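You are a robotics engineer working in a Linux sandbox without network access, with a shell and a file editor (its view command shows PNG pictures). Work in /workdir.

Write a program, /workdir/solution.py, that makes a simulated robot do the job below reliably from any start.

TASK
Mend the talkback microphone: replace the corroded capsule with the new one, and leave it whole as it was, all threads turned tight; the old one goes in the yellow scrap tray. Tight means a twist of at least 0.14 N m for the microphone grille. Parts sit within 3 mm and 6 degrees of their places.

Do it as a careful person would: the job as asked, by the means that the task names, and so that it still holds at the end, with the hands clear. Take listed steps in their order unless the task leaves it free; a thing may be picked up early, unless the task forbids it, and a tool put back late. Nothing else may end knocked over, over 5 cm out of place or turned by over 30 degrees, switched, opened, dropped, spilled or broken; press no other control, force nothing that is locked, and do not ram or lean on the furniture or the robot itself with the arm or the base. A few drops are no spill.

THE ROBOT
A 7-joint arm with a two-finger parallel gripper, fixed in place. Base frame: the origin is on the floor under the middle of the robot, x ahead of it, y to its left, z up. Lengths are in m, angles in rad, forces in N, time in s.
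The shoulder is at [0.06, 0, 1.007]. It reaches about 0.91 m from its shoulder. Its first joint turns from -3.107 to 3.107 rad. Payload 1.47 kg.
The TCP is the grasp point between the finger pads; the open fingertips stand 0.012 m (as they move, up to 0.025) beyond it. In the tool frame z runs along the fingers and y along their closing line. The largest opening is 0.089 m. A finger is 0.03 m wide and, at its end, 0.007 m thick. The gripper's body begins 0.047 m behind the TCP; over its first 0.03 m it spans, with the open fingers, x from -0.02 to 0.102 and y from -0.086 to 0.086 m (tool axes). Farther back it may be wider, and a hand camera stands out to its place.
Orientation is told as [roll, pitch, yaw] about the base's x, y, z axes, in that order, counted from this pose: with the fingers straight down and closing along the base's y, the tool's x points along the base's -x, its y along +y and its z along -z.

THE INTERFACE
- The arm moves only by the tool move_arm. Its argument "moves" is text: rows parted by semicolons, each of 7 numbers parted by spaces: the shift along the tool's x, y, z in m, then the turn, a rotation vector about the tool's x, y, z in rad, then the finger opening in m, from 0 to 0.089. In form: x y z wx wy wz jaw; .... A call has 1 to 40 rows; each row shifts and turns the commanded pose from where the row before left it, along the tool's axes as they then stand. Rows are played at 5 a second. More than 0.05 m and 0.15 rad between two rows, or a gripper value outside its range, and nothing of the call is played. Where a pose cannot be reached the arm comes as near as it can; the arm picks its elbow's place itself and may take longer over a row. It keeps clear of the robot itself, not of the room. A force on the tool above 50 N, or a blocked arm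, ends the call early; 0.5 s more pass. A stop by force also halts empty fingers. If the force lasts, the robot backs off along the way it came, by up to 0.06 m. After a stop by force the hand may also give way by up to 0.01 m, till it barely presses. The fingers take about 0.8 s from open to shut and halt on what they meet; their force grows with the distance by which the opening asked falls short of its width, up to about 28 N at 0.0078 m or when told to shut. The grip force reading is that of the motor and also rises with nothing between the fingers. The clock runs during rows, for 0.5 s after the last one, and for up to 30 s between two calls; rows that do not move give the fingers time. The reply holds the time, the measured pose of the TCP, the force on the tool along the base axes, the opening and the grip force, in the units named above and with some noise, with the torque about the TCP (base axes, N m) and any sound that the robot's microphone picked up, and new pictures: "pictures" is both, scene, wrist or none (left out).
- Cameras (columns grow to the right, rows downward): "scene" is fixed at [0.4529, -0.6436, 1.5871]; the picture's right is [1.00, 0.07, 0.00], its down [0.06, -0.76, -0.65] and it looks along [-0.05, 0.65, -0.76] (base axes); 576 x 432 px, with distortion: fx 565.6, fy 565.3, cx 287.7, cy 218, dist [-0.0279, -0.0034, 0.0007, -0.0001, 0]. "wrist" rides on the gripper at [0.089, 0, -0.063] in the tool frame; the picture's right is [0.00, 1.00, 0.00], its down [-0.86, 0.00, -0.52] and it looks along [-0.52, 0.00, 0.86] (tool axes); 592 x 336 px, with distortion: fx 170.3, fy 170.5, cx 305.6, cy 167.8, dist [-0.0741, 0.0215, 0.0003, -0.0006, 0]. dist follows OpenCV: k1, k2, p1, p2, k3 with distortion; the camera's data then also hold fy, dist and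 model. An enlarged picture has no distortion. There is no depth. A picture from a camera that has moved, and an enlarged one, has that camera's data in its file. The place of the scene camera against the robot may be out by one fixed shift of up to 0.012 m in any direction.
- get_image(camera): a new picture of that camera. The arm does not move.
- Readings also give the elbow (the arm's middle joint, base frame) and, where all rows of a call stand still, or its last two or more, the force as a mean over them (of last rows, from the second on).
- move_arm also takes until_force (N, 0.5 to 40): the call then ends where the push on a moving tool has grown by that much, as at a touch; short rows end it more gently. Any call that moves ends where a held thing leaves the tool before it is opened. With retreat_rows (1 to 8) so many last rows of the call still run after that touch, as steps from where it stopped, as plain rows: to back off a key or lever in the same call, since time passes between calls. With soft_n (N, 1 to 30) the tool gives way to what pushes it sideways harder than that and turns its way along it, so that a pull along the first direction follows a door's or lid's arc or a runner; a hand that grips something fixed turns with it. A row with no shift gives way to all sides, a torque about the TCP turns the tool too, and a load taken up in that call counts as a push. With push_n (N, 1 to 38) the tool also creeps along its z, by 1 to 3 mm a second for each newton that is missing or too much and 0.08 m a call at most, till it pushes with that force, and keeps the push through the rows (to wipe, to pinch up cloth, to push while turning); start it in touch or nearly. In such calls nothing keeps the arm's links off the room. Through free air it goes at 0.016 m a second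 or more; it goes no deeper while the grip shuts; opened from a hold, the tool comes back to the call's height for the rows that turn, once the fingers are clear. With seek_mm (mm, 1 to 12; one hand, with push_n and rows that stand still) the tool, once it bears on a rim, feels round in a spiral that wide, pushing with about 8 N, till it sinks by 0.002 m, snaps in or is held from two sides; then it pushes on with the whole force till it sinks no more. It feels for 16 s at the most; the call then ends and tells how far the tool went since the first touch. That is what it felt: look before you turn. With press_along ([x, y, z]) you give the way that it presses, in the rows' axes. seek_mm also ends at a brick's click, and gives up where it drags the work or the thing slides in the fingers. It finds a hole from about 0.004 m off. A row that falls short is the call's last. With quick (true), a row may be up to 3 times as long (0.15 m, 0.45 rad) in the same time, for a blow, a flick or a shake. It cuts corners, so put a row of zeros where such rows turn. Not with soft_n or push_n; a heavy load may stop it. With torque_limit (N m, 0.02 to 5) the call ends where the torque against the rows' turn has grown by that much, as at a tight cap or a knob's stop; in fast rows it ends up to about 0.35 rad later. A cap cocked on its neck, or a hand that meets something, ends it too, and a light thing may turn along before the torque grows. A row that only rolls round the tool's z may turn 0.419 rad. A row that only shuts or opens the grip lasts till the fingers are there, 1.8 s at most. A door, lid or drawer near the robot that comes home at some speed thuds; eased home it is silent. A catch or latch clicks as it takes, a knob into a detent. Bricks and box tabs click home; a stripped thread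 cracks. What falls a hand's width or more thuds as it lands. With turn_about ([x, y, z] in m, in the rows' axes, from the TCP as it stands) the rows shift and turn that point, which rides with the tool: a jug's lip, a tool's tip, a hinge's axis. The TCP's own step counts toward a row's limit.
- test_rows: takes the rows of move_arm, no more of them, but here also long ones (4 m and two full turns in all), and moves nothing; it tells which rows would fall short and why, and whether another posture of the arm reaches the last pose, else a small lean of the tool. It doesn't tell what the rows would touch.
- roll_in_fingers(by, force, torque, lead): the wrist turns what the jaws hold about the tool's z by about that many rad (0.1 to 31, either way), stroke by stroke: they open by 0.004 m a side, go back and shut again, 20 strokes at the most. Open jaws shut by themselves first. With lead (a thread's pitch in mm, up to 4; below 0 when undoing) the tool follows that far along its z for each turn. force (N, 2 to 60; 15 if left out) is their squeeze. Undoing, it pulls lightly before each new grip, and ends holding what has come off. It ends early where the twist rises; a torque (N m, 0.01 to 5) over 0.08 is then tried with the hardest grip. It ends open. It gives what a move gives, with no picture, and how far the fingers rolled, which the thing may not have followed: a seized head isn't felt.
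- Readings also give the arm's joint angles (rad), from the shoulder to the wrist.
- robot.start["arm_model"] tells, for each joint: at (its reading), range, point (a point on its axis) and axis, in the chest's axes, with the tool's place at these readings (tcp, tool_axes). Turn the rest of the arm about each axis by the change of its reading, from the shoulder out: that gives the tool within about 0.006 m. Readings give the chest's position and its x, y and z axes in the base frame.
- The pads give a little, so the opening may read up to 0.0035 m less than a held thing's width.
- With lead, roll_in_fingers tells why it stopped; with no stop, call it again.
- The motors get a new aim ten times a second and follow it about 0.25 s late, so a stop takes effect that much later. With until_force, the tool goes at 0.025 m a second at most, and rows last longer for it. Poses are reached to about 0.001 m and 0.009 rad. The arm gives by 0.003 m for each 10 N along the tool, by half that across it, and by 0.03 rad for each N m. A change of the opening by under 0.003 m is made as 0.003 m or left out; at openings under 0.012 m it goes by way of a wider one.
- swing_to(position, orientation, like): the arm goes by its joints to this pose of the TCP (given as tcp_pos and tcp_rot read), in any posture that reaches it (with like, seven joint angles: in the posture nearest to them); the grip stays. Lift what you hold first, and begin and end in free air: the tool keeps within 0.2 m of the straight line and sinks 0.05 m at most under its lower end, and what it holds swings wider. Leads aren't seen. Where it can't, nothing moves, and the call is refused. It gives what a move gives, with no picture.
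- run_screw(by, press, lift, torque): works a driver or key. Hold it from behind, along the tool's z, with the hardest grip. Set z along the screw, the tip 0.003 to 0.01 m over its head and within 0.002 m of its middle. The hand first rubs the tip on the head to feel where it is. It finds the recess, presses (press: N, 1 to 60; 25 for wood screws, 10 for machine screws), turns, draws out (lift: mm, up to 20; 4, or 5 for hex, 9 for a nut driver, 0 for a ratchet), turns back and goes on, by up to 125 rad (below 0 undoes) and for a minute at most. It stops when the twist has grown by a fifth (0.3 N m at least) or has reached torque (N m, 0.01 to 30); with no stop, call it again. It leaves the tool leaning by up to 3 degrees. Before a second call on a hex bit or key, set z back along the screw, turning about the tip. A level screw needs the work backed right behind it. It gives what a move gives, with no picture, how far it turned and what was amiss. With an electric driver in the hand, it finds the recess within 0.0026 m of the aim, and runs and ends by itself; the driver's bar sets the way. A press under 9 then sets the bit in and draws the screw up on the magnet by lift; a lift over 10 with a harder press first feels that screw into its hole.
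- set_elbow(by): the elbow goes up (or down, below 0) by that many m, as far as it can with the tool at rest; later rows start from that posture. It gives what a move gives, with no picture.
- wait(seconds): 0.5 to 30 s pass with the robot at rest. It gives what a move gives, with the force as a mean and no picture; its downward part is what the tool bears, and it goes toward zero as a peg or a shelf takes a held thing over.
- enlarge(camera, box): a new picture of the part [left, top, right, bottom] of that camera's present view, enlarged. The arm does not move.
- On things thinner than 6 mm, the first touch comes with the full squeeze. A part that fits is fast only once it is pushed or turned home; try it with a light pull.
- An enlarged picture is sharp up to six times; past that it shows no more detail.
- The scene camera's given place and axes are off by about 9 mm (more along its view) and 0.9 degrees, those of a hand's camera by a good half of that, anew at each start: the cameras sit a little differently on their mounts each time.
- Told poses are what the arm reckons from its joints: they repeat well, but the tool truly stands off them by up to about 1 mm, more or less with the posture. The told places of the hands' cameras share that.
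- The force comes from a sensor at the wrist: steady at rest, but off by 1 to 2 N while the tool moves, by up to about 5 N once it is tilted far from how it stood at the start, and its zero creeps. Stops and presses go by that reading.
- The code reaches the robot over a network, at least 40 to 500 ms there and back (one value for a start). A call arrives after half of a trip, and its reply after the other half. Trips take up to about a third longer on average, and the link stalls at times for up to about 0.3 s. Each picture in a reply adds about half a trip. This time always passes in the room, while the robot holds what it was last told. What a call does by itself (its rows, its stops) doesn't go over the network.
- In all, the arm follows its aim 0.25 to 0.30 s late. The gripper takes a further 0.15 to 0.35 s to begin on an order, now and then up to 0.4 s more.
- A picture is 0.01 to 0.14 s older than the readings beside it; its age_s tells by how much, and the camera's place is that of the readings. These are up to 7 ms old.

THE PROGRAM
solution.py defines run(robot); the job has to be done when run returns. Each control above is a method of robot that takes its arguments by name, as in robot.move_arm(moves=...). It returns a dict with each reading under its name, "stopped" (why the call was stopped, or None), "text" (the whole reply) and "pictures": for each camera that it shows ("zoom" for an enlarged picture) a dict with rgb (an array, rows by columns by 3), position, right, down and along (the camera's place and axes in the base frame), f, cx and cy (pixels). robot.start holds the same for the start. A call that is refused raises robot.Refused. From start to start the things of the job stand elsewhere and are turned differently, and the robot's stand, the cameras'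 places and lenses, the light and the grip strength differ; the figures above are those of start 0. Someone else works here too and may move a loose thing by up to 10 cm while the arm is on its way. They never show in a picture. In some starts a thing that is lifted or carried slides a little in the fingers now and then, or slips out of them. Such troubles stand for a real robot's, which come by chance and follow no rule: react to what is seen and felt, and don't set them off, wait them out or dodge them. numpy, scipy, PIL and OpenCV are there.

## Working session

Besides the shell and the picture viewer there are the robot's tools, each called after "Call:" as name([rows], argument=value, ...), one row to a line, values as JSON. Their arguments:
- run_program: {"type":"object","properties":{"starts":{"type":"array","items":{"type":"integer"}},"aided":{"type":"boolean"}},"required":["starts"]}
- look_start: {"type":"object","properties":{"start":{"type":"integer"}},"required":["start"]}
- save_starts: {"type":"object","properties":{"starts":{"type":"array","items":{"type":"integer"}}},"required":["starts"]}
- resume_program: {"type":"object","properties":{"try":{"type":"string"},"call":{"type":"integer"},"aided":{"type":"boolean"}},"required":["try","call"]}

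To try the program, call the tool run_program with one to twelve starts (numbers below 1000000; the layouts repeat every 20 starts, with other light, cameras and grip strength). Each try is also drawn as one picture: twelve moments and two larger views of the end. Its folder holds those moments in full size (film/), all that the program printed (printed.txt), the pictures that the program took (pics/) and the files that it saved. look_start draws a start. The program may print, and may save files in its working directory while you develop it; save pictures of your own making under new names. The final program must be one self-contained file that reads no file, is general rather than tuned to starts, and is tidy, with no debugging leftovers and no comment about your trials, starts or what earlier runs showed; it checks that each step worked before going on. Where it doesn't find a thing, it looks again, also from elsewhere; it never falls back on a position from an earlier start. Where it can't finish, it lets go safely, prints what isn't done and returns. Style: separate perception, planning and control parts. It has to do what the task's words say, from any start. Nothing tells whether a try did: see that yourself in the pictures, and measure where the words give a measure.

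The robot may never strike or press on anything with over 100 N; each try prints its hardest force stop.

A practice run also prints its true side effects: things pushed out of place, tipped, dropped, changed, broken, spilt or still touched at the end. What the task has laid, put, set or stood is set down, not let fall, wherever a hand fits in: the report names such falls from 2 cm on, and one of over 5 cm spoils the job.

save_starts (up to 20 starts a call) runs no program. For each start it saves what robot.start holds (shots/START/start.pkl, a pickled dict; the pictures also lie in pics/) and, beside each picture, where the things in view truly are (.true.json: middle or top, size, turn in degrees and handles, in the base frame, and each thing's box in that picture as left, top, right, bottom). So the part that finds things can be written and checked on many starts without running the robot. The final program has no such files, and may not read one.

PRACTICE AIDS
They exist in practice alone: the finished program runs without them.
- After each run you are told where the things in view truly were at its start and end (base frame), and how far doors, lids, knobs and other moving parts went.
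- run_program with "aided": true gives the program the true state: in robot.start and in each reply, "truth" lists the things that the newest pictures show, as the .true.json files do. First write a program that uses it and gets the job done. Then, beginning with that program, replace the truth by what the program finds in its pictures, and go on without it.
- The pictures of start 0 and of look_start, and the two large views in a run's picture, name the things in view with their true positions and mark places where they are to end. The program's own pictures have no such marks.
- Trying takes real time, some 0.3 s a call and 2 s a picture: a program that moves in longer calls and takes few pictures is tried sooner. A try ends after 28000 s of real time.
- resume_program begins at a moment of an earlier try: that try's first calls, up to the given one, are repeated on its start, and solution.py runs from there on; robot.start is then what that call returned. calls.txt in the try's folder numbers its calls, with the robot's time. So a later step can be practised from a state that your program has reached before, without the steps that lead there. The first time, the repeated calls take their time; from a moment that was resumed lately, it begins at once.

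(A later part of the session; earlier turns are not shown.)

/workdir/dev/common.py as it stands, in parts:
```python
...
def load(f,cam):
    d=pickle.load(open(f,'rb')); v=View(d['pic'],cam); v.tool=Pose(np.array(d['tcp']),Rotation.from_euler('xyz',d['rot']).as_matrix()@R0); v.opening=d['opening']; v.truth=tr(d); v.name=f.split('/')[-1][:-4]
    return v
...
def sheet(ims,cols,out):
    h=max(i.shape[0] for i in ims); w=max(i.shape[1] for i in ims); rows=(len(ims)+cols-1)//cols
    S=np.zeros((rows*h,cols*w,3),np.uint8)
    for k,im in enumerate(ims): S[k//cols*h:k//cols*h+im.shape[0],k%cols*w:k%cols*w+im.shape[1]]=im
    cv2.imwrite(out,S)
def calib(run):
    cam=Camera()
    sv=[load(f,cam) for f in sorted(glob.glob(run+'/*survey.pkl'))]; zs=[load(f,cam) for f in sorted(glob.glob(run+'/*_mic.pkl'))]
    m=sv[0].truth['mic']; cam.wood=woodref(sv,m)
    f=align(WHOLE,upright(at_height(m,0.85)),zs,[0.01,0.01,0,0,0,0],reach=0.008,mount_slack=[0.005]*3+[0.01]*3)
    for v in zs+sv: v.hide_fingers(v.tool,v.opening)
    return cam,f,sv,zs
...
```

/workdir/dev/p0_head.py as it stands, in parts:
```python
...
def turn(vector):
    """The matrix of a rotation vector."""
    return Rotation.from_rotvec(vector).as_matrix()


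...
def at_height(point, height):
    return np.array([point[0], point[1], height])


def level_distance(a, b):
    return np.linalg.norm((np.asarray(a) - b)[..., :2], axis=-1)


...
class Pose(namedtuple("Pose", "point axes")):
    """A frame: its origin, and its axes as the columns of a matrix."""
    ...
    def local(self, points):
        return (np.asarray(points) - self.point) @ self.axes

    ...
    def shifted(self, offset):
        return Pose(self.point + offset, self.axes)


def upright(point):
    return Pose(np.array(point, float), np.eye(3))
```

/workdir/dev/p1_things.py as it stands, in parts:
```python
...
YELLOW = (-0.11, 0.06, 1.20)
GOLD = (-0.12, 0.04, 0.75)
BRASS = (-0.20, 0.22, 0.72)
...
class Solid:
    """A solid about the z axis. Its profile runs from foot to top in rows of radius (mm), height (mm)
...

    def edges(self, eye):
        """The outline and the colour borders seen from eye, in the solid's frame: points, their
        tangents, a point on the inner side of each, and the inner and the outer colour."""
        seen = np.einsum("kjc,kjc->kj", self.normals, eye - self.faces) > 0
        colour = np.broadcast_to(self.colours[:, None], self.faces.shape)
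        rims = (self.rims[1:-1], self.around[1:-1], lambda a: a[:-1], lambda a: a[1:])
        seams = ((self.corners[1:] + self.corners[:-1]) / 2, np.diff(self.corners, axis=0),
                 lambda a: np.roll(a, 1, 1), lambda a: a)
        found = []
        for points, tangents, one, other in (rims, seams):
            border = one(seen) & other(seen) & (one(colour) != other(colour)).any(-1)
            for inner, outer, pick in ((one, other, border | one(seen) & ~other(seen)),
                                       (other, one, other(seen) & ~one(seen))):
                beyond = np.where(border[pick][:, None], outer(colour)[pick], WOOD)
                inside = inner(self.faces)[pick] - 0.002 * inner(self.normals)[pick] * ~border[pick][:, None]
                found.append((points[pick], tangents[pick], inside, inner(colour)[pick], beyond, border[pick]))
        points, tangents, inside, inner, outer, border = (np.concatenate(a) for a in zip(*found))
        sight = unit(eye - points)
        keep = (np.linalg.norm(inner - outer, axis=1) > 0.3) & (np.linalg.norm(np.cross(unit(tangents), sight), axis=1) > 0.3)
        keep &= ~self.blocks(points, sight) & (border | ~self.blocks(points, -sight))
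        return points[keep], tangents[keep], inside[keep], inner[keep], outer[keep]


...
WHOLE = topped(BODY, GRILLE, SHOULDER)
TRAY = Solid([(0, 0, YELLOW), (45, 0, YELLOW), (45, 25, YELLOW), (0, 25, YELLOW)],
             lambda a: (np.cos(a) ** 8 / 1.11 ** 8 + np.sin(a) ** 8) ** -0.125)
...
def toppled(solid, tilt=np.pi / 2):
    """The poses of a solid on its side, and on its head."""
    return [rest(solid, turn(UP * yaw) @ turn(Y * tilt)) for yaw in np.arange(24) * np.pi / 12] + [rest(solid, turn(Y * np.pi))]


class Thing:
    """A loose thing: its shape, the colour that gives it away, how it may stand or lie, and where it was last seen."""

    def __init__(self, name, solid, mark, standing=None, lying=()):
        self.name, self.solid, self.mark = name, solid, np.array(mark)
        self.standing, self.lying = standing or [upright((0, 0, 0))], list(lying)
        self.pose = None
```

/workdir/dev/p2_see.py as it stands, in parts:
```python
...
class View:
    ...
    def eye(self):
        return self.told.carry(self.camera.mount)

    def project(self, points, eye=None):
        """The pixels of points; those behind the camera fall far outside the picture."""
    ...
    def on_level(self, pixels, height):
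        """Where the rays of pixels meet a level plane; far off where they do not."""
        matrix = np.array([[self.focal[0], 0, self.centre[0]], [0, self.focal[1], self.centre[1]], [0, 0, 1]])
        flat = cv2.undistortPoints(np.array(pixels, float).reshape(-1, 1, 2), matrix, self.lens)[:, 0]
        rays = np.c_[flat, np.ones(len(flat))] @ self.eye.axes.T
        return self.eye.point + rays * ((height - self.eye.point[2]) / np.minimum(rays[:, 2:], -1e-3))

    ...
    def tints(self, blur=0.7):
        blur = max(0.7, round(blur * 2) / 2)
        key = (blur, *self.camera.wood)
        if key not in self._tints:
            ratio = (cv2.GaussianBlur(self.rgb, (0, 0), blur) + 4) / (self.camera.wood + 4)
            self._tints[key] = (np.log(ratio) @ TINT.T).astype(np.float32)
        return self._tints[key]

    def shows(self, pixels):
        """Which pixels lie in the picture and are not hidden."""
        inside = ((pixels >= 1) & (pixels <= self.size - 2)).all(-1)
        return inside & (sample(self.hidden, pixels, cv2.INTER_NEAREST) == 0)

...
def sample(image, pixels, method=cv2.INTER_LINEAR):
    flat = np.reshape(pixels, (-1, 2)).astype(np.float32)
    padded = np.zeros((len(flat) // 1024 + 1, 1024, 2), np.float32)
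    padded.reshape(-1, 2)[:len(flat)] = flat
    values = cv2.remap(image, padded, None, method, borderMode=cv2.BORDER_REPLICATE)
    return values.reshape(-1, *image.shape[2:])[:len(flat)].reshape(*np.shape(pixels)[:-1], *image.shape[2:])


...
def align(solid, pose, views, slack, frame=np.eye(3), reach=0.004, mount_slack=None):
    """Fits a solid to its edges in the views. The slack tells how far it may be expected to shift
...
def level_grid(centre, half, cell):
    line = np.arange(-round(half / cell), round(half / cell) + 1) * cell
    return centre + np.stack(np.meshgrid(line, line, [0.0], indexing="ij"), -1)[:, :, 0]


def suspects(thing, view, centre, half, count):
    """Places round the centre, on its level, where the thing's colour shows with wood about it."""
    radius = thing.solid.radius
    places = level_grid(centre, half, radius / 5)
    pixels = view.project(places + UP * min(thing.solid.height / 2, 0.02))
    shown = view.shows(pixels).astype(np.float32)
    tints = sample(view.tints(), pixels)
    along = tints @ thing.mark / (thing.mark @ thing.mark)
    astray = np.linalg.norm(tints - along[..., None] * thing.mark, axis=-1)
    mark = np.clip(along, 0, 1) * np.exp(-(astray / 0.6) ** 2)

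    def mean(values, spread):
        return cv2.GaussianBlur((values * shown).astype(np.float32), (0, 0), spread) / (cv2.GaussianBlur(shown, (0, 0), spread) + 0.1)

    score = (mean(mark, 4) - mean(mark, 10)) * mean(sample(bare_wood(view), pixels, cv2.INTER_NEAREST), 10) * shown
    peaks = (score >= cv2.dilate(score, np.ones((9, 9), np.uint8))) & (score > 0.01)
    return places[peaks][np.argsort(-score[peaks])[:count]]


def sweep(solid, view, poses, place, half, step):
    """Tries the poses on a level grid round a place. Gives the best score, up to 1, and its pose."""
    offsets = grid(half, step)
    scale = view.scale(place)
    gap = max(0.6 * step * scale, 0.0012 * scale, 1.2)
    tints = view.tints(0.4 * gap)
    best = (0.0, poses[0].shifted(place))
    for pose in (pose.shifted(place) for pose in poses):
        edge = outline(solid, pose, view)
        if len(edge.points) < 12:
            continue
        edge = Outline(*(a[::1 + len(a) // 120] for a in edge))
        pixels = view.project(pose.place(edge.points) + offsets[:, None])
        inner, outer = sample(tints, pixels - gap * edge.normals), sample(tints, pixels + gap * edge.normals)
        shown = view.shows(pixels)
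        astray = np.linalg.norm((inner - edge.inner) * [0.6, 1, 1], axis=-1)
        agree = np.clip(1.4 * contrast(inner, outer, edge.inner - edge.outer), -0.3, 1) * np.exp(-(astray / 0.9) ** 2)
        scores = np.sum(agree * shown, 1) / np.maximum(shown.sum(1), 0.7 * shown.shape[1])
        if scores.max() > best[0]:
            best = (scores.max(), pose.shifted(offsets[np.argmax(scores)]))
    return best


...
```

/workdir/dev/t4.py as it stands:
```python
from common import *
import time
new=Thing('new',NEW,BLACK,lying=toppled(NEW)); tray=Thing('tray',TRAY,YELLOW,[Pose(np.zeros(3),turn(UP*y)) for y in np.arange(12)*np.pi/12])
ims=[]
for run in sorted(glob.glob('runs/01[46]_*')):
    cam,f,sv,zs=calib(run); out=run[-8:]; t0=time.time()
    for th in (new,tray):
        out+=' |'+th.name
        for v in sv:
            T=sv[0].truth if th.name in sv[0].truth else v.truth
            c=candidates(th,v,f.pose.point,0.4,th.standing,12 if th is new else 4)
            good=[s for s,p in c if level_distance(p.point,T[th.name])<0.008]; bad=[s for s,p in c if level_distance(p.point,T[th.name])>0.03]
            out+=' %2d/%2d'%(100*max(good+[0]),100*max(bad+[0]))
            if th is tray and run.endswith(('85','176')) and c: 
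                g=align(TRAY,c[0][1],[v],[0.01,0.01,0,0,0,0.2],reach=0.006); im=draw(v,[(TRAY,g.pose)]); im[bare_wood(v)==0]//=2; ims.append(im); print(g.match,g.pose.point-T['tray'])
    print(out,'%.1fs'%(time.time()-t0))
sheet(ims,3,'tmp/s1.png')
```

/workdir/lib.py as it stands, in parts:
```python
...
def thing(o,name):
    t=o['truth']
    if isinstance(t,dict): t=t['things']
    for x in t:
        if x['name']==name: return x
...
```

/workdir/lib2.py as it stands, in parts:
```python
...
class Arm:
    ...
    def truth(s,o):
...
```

View /workdir/tmp/s1.png

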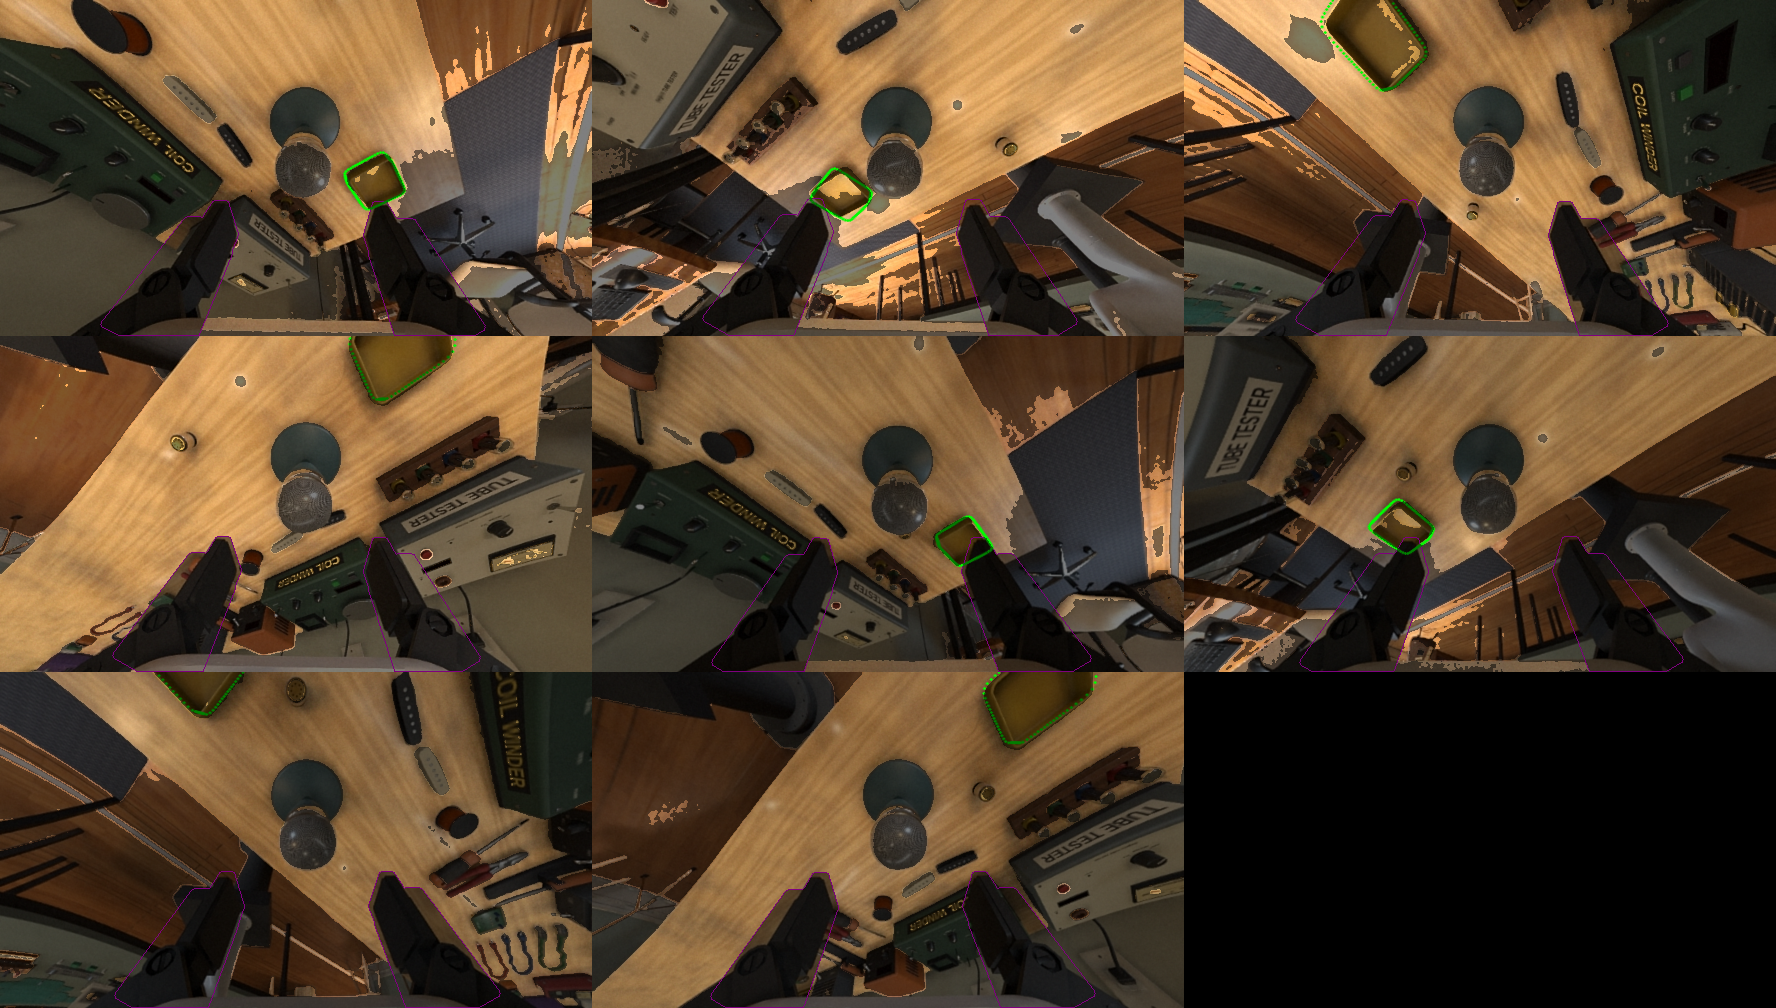

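```bash
cd /workdir; python - <<'EOF'
s=open('dev/p2_see.py').read()
i=s.index('def sweep(')
s=s[:i]+'''def portrait(solid, pose, view, centre, zoom, half):
    """How the solid would look against wood, in a patch about the given pixel, at the given zoom."""
    fine = 3
    corners = ((view.project(pose.place(solid.corners)) - centre) * zoom + half + 0.5) * fine - 0.5
    ahead = np.roll(corners, -1, 1)
    quads = np.stack([corners[:-1], ahead[:-1], ahead[1:], corners[1:]], 2).round().astype(np.int32)
    seen = solid.facing(pose.local(view.eye.point))
    patch = np.zeros(((2 * half + 1) * fine,) * 2 + (3,), np.float32)
    for band, colour in enumerate(solid.colours):
        cv2.fillPoly(patch, list(quads[band, seen[band]]), colour.tolist())
    patch = cv2.resize(patch, (2 * half + 1,) * 2, interpolation=cv2.INTER_AREA)
    return cv2.GaussianBlur(patch, (0, 0), max(0.8, 1.2 * zoom))


def sweep(solid, view, poses, place, play):
    """Slides each pose over the bench within play of a place. Gives the best likeness, up to 1, and its pose."""
    poses = [pose.shifted(place) for pose in poses]
    middle = solid.middle(poses[0])
    centre, scale = view.project(middle), view.scale(middle)
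    zoom = 14 / (solid.radius * scale)
    half = int(1.3 * zoom * max(np.abs(view.project(pose.place(solid.hull)) - centre).max() for pose in poses[::3])) + 1
    margin = int(play * scale * zoom) + 1
    if half > 100:
        return 0.0, poses[0]
    pixels = centre + level_grid(0, half + margin, 1)[..., 1::-1] / zoom
    seen = sample(view.tints(0.8 / zoom), pixels) * view.shows(pixels)[..., None]
    best = (0.0, poses[0])
    for pose in poses:
        model = portrait(solid, pose, view, centre, zoom, half)
        energy = np.sum((model - model.mean((0, 1))) ** 2) + 1e-6
        gain = cv2.matchTemplate(seen, model, cv2.TM_CCOEFF) / energy
        likeness = cv2.matchTemplate(seen, model, cv2.TM_CCOEFF_NORMED) * np.clip(gain / 0.6, 0, 1)
        _, score, _, peak = cv2.minMaxLoc(likeness)
        if score > best[0]:
            start, end = view.on_level([centre, centre + (np.array(peak) - margin) / zoom], solid.middle(pose)[2])
            best = (score, pose.shifted(end - start))
    return best


def candidates(thing, view, centre, half, poses, count=8):
    """Scored guesses at where the thing is in a wide view, the best first."""
    guesses = [sweep(thing.solid, view, poses, place, 0.008 + thing.solid.radius / 3)
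               for place in suspects(thing, view, centre, half, count)]
    return sorted(guesses, key=lambda guess: -guess[0])

'''
open('dev/p2_see.py','w').write(s)
s=open('dev/p1_things.py').read()
s=s.replace('''    def edges(self, eye):''','''    def facing(self, eye):
        return np.einsum("kjc,kjc->kj", self.normals, eye - self.faces) > 0

    def edges(self, eye):''').replace('''seen = np.einsum("kjc,kjc->kj", self.normals, eye - self.faces) > 0
        colour''','''seen = self.facing(eye)
        colour''')
open('dev/p1_things.py','w').write(s)
EOF
cat > dev/t5.py <<'EOF'
from common import *
V=[]
for run in sorted(glob.glob('runs/01[46]_*'))[::2]:
    cam,f,sv,zs=calib(run); t=[x for x in pickle.load(open(sorted(glob.glob(run+'/*survey.pkl'))[2],'rb'))['truth'] if 'tray' in x['name']][0]
    V.append((sv,Pose(at_height(t.get('centre',t.get('top')),0.85),turn(UP*np.radians(t['yaw'])))))
res=[]
for a in (49,51,53,55):
  for b in (38,40,42):
    for n in (6,10):
      for tp in (0,2):
        S=Solid([(0,0,YELLOW),(b-tp,0,YELLOW),(b,25,YELLOW),(0,25,YELLOW)],lambda x:((np.cos(x)*b/a)**n+np.sin(x)**n)**(-1/n))
        res.append((np.mean([align(S,p,sv,[0.002,0.002,0,0,0,0.01],reach=0.003).match for sv,p in V[:4]]),a,b,n,tp))
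print(sorted(res)[::-1][:6])
EOF
python dev/t5.py; python dev/t4.py | grep start
```

```text
[(np.float64(0.3088431449139955), 49, 42, 10, 2), (np.float64(0.30496129599534216), 49, 42, 6, 2), (np.float64(0.2942859290373285), 49, 42, 10, 0), (np.float64(0.2709013733171868), 51, 42, 10, 2), (np.float64(0.2670693360491685), 51, 42, 6, 2), (np.float64(0.2650812570591179), 49, 40, 10, 2)]
start106 |new 63/22  1/27 44/23 51/31 |tray 90/ 6 89/14 56/ 2 74/17 1.4s
start129 |new  0/22 79/14 72/21  0/25 |tray 84/ 8 64/11 66/ 7 63/ 9 1.3s
_start21 |new  0/34  0/ 7  0/42  0/22 |tray 92/15 82/ 6 72/ 7  0/17 1.2s
_start42 |new  0/22  0/ 6 69/46  0/21 |tray 92/15 80/ 4 64/ 8  0/17 1.3s
_start64 |new  9/21  2/15  0/16 23/24 |tray 87/10  0/12 73/12  0/ 6 1.4s
_start85 |new  0/18 61/40 39/40 41/26 |tray  0/10 67/12 53/ 3  0/ 6 1.5s
start150 |new 48/24  0/19 66/30  0/20 |tray 91/ 8 79/11 78/ 7  0/ 5 1.2s
start153 |new  0/17  0/43 53/41  0/19 |tray 90/14 74/ 5 78/ 5 41/ 9 1.3s
start167 |new  0/21 72/15 76/14  0/29 |tray 83/10 85/ 8 59/ 3 92/11 1.3s
start171 |new  0/21  0/51  0/19  0/22 |tray  0/13 84/ 0 60/ 3 91/14 1.1s
start172 |new 57/11  0/29 52/40  0/20 |tray 94/25  0/24 83/ 1  0/15 1.4s
start174 |new 37/22 72/38 51/18 61/23 |tray 79/ 6 91/ 3 51/ 3 94/17 1.1s
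start176 |new  0/20 73/16 72/39 71/19 |tray 76/11 68/17  0/16 60/ 8 1.5s
start179 |new  0/32  0/53 65/41  0/30 |tray 85/ 6 86/13  0/ 8 92/15 1.1s
```

```bash
cd /workdir; cat > dev/t6.py <<'EOF'
from common import *
new=Thing('new',NEW,BLACK,lying=toppled(NEW)); ims=[]
def show(t): return np.clip(128+t[...,[2,0,1]]*[-110,170,110]+t[...,:1]*[170,0,170],0,255).astype(np.uint8)
for run in sorted(glob.glob('runs/01[46]_*'))[:6]:
    cam,f,sv,zs=calib(run); T=at_height(sv[0].truth['new'],0.85); out=run[-8:]
    for v in sv:
        s=suspects(new,v,f.pose.point,0.4,100); d=level_distance(s,T); c=v.project(T+0.015*UP)
        sc,p=sweep(NEW,v,new.standing,T,0.012)
        out+=' | %s rank %d d %.0f sc %.2f e %.0f'%(v.shows(c),d.argmin(),d.min()*1000,sc,level_distance(p.point,T)*1000)
        z=14/(NEW.radius*v.scale(T+0.015*UP)); px=c+level_grid(0,30,1)[...,1::-1]/z
        ims+=[cv2.resize(a,None,fx=2,fy=2) for a in (sample(v.rgb,px)[...,::-1].astype(np.uint8),show(sample(v.tints(0.8/z),px)),show(portrait(NEW,upright(T),v,c,z,30)))]
    print(out)
sheet(ims,12,'tmp/s1.png')
EOF
python dev/t6.py
```

```text
Traceback (most recent call last):
  File "/workdir/dev/t6.py", line 9, in <module>
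    out+=' | %s rank %d d %.0f sc %.2f e %.0f'%(v.shows(c),d.argmin(),d.min()*1000,sc,level_distance(p.point,T)*1000)
                                                ~~~~~~~^^^
  File "/workdir/dev/p2_see.py", line 74, in shows
    return inside & (sample(self.hidden, pixels, cv2.INTER_NEAREST) == 0)
                     ~~~~~~^^^^^^^^^^^^^^^^^^^^^^^^^^^^^^^^^^^^^^^^
  File "/workdir/dev/p2_see.py", line 98, in sample
    return values.reshape(-1, *image.shape[2:])[:len(flat)].reshape(*np.shape(pixels)[:-1], *image.shape[2:])
           ~~~~~~~~~~~~~~~~~~~~~~~~~~~~~~~~~~~~~~~~~~~~~~~~~~~~~~~~^^^^^^^^^^^^^^^^^^^^^^^^^^^^^^^^^^^^^^^^^^
TypeError: reshape() takes exactly 1 argument (0 given)
```

View /workdir/tmp/s1.png

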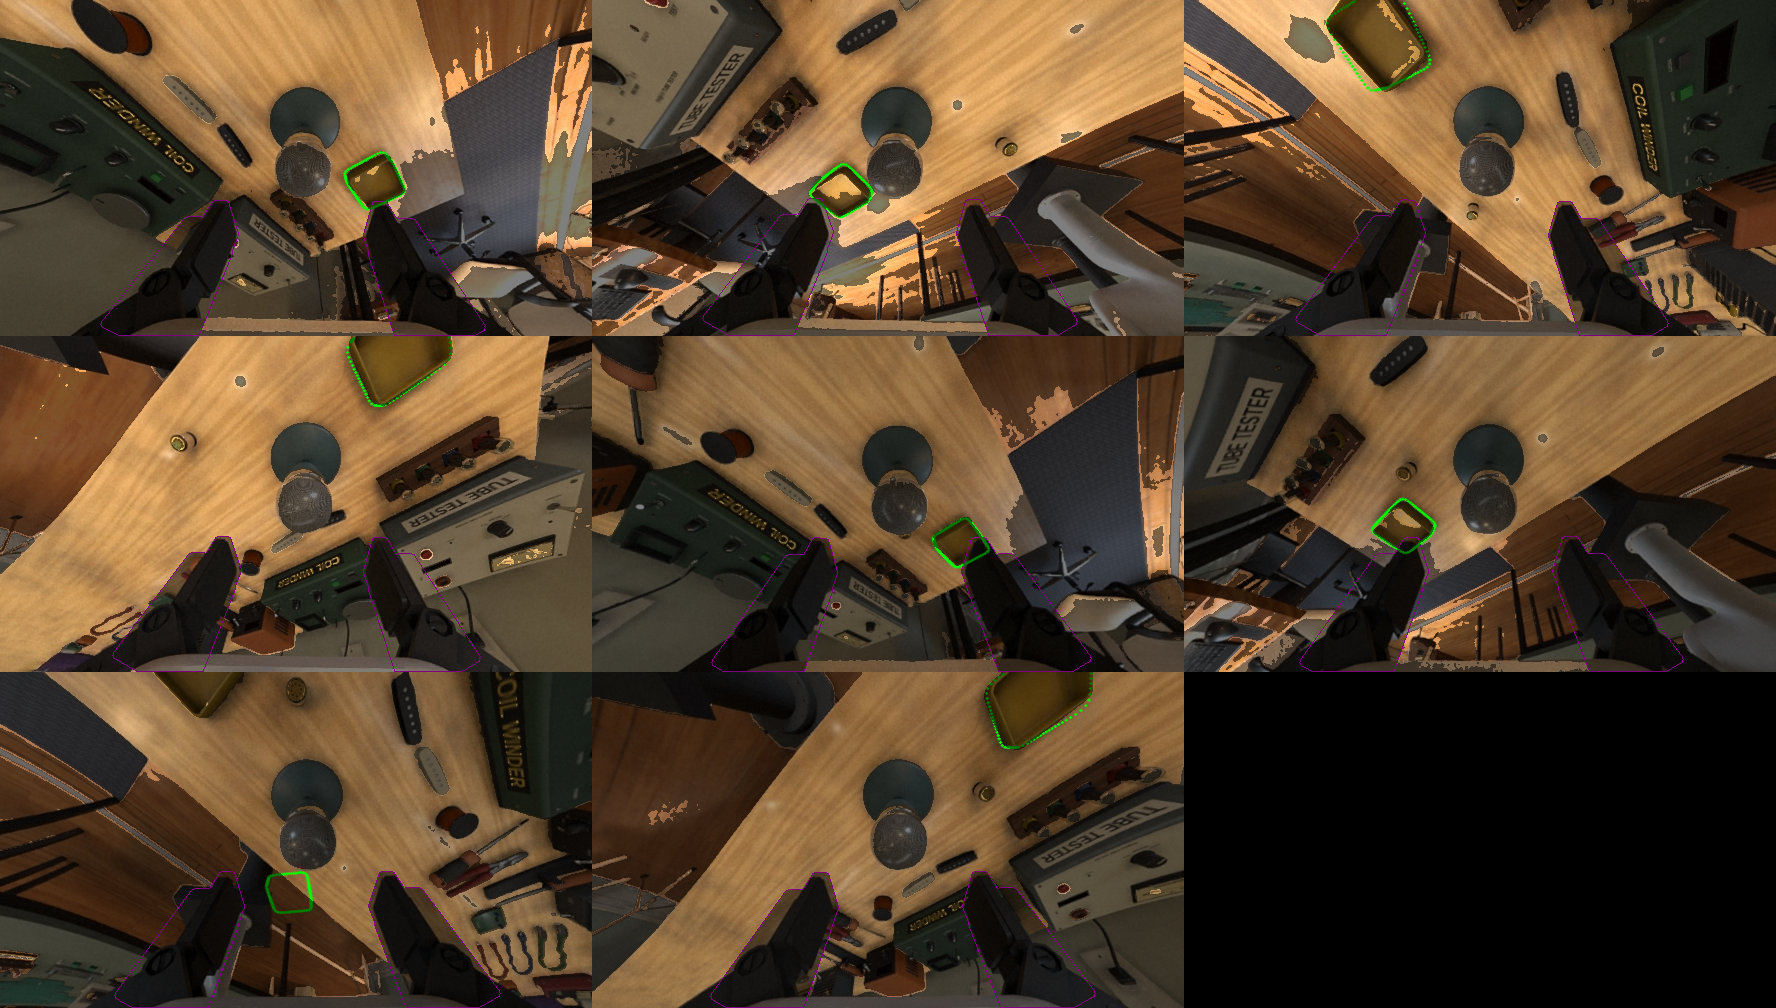

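```bash
cd /workdir; sed -i 's/\.reshape(\*np.shape(pixels)\[:-1\], \*image.shape\[2:\])/.reshape(np.shape(pixels)[:-1] + image.shape[2:])/' dev/p2_see.py; python dev/t6.py
```

```text
start106 | True rank 6 d 5 sc 0.63 e 1 | False rank 11 d 8 sc 0.01 e 0 | True rank 4 d 16 sc 0.45 e 7 | True rank 4 d 15 sc 0.53 e 1
start129 | True rank 22 d 15 sc 0.30 e 3 | True rank 7 d 13 sc 0.79 e 1 | True rank 0 d 16 sc 0.72 e 2 | True rank 20 d 24 sc 0.13 e 7
_start21 | True rank 18 d 6 sc 0.77 e 0 | True rank 15 d 11 sc 0.07 e 14 | True rank 12 d 13 sc 0.59 e 4 | True rank 19 d 6 sc 0.68 e 1
_start42 | True rank 17 d 10 sc 0.32 e 7 | True rank 14 d 9 sc 0.57 e 1 | True rank 7 d 9 sc 0.70 e 4 | True rank 17 d 3 sc 0.04 e 18
_start64 | False rank 2 d 3 sc 0.08 e 3 | False rank 5 d 13 sc 0.02 e 1 | False rank 5 d 19 sc 0.02 e 1 | True rank 3 d 16 sc 0.25 e 6
_start85 | False rank 30 d 148 sc 0.00 e 0 | True rank 4 d 14 sc 0.61 e 2 | True rank 4 d 15 sc 0.39 e 6 | True rank 3 d 11 sc 0.41 e 2
```

View /workdir/tmp/s1.png

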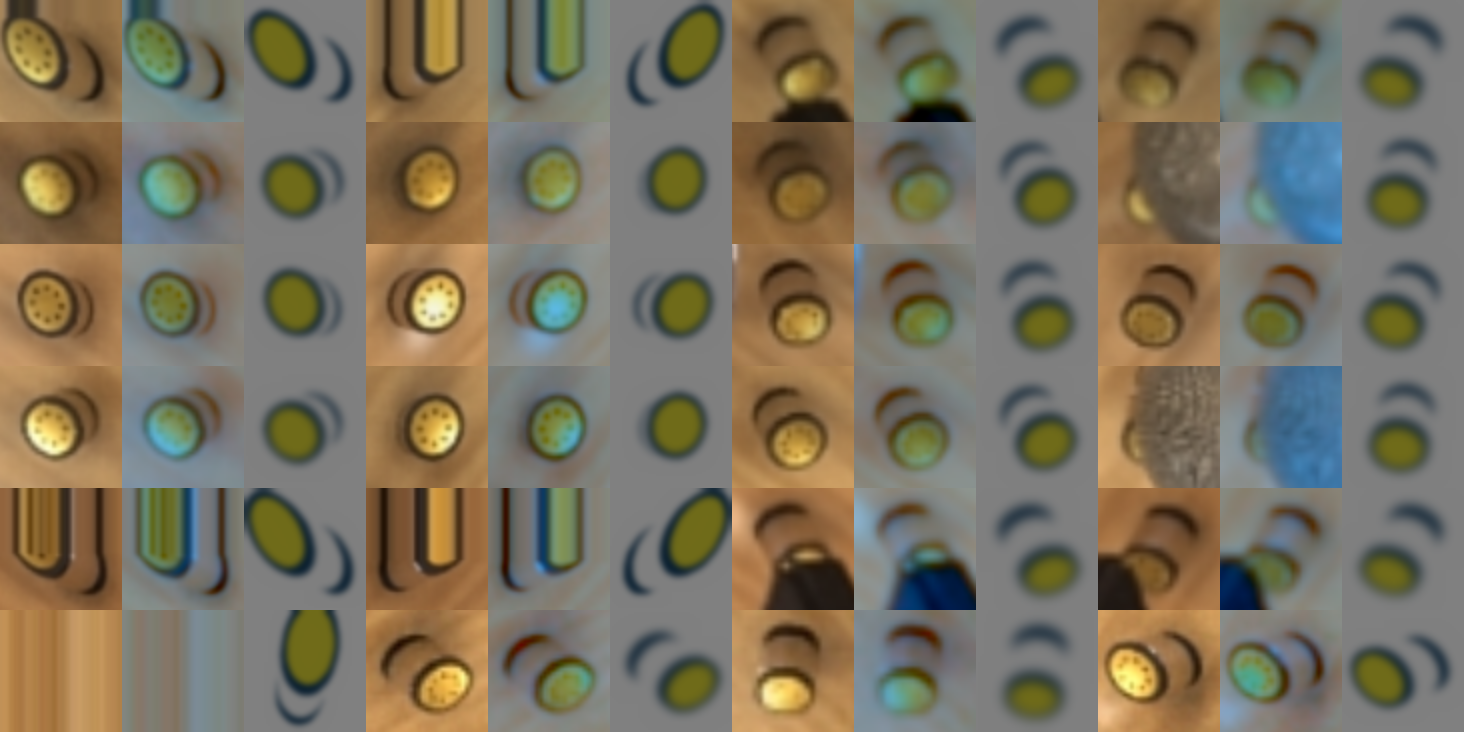

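```bash
cd /workdir; python - <<'EOF'
s=open('dev/p2_see.py').read()
i=s.index('def suspects('); j=s.index('def portrait(')
s=s[:i]+'''def suspects(solid, view, centre, half, count):
    """Places round the centre, on its level, where something of the solid's size has wood about it."""
    places = level_grid(centre, half, solid.radius / 5)
    pixels = view.project(places + UP * min(solid.height / 2, 0.02))
    shown = view.shows(pixels).astype(np.float32)

    def mean(values, spread):
        return (cv2.GaussianBlur((values * shown).astype(np.float32), (0, 0), spread)
                / (cv2.GaussianBlur(shown, (0, 0), spread) + 0.05))

    light, red, yellow = np.moveaxis(sample(view.tints(), pixels), -1, 0)
    odd = np.clip(np.hypot(red, yellow) / 0.4 + np.abs(light - mean(light, 5)) / 0.15 - 0.7, 0, 1)
    score = (mean(odd, 4) - 0.9 * mean(odd, 10)) * (1.1 - mean(odd, 10)) * shown
    peaks = (score >= cv2.dilate(score, np.ones((9, 9), np.uint8))) & (score > 0.03)
    return places[peaks][np.argsort(-score[peaks])[:count]]


'''+s[j:]
s=s.replace('''def sweep(solid, view, poses, place, play):''','''def sweep(thing, view, poses, place, play):''')
s=s.replace('''    poses = [pose.shifted(place) for pose in poses]
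    middle =''','''    solid, poses = thing.solid, [pose.shifted(place) for pose in poses]
    middle =''')
s=s.replace("* view.shows(pixels)[..., None]\n","* view.shows(pixels)[..., None] * thing.stress\n").replace("model = portrait(solid, pose, view, centre, zoom, half)\n","model = portrait(solid, pose, view, centre, zoom, half) * thing.stress\n")
s=s.replace("max(0.8, 1.2 * zoom)","max(0.8, 1.0 * zoom)")
s=s.replace("sweep(thing.solid, view, poses, place, 0.008 + thing.solid.radius / 3)","sweep(thing, view, poses, place, 0.012 + thing.solid.radius / 3)").replace("suspects(thing, view,","suspects(thing.solid, view,")
open('dev/p2_see.py','w').write(s)
s=open('dev/p1_things.py').read()
s=s.replace("solid, mark, standing","solid, stress=(1, 1, 1), standing").replace("self.mark = name, solid, np.array(mark)","self.stress = name, solid, np.array(stress, np.float32)").replace("the colour that gives it away","which of the three tints give it away").replace("GOLD = (-0.12,","GOLD = (-0.02,")
s=s.replace("(45, 0, YELLOW), (45, 25, YELLOW)","(43, 0, YELLOW), (44, 25, YELLOW)")
open('dev/p1_things.py','w').write(s)
EOF
sed -i "s/Thing('new',NEW,BLACK,/Thing('new',NEW,eval(sys.argv[1]),/; s/Thing('tray',TRAY,YELLOW,/Thing('tray',TRAY,(0.5,1,1),/; s/12 if th is new else 4/30 if th is new else 8/; s/T\[th.name\])<0.008/T[th.name])<0.012/" dev/t4.py; python dev/t4.py "(3,0.7,0.7)" | grep start;  python dev/t4.py "(3,1,1.2)" | grep start | cut -c1-40
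```

```text
start106 |new 64/37 26/37 71/36 75/38 |tray 91/ 9 89/ 5 51/ 3 69/ 9 2.6s
start129 |new 37/39 61/38 66/37 11/38 |tray 85/ 8  0/14 71/11 62/ 9 2.8s
_start21 |new 80/35 54/36 72/38 79/41 |tray 93/11 82/ 5 67/ 2  0/11 2.5s
_start42 |new 52/36 66/37 74/36 18/37 |tray 94/11 81/18 65/ 4  0/20 2.7s
_start64 |new 36/37 22/36  0/34 73/40 |tray 89/ 4  0/12 76/ 6  0/ 8 2.9s
_start85 |new  0/37 71/44 57/32 64/44 |tray 82/ 7  0/13 61/12 30/ 8 3.0s
start150 |new 56/35 42/39 74/38 29/35 |tray 92/ 5 79/24 80/14  0/ 4 2.5s
start153 |new 56/35  0/37 79/37 60/34 |tray 91/11 75/12 76/ 2 38/ 9 2.5s
start167 |new 42/33 53/39 78/34 57/33 |tray  0/26 87/ 8 53/ 9 94/11 2.8s
start171 |new  0/38  0/37 30/30 11/43 |tray  0/ 8 86/ 9 55/19 93/ 8 2.5s
start172 |new 55/39 27/37 55/37 11/39 |tray 96/ 6  0/ 6 85/ 8  0/14 2.4s
start174 |new 49/40 74/36 65/34 76/36 |tray  0/ 9 92/13 43/12 93/10 2.6s
start176 |new 12/41 72/42 75/35 70/37 |tray 78/ 8 70/11  0/17 53/ 9 3.1s
start179 |new 70/33 40/34 68/33 45/31 |tray 86/ 8 88/17  0/20 94/ 8 2.7s
start106 |new 63/39 16/38 66/39 72/38 |t
start129 |new 36/42 70/47 69/44 11/49 |t
_start21 |new 79/42 34/41 69/41 76/41 |t
_start42 |new 43/42 65/42 73/39  9/44 |t
_start64 |new 26/41 14/44  0/43 60/45 |t
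_start85 |new  0/40 69/47 53/40 61/41 |t
start150 |new 53/39 31/45 72/42 18/39 |t
start153 |new 37/40  0/41 73/41 49/38 |t
start167 |new 24/43 57/43 78/35 50/36 |t
start171 |new  0/43  0/42 19/36  8/37 |t
start172 |new 55/43  0/39 53/40  0/43 |t
start174 |new 42/41 75/42 64/38 72/37 |t
start176 |new 19/43 72/43 79/37 71/40 |t
start179 |new 69/40 30/36 68/36 41/37 |t
```

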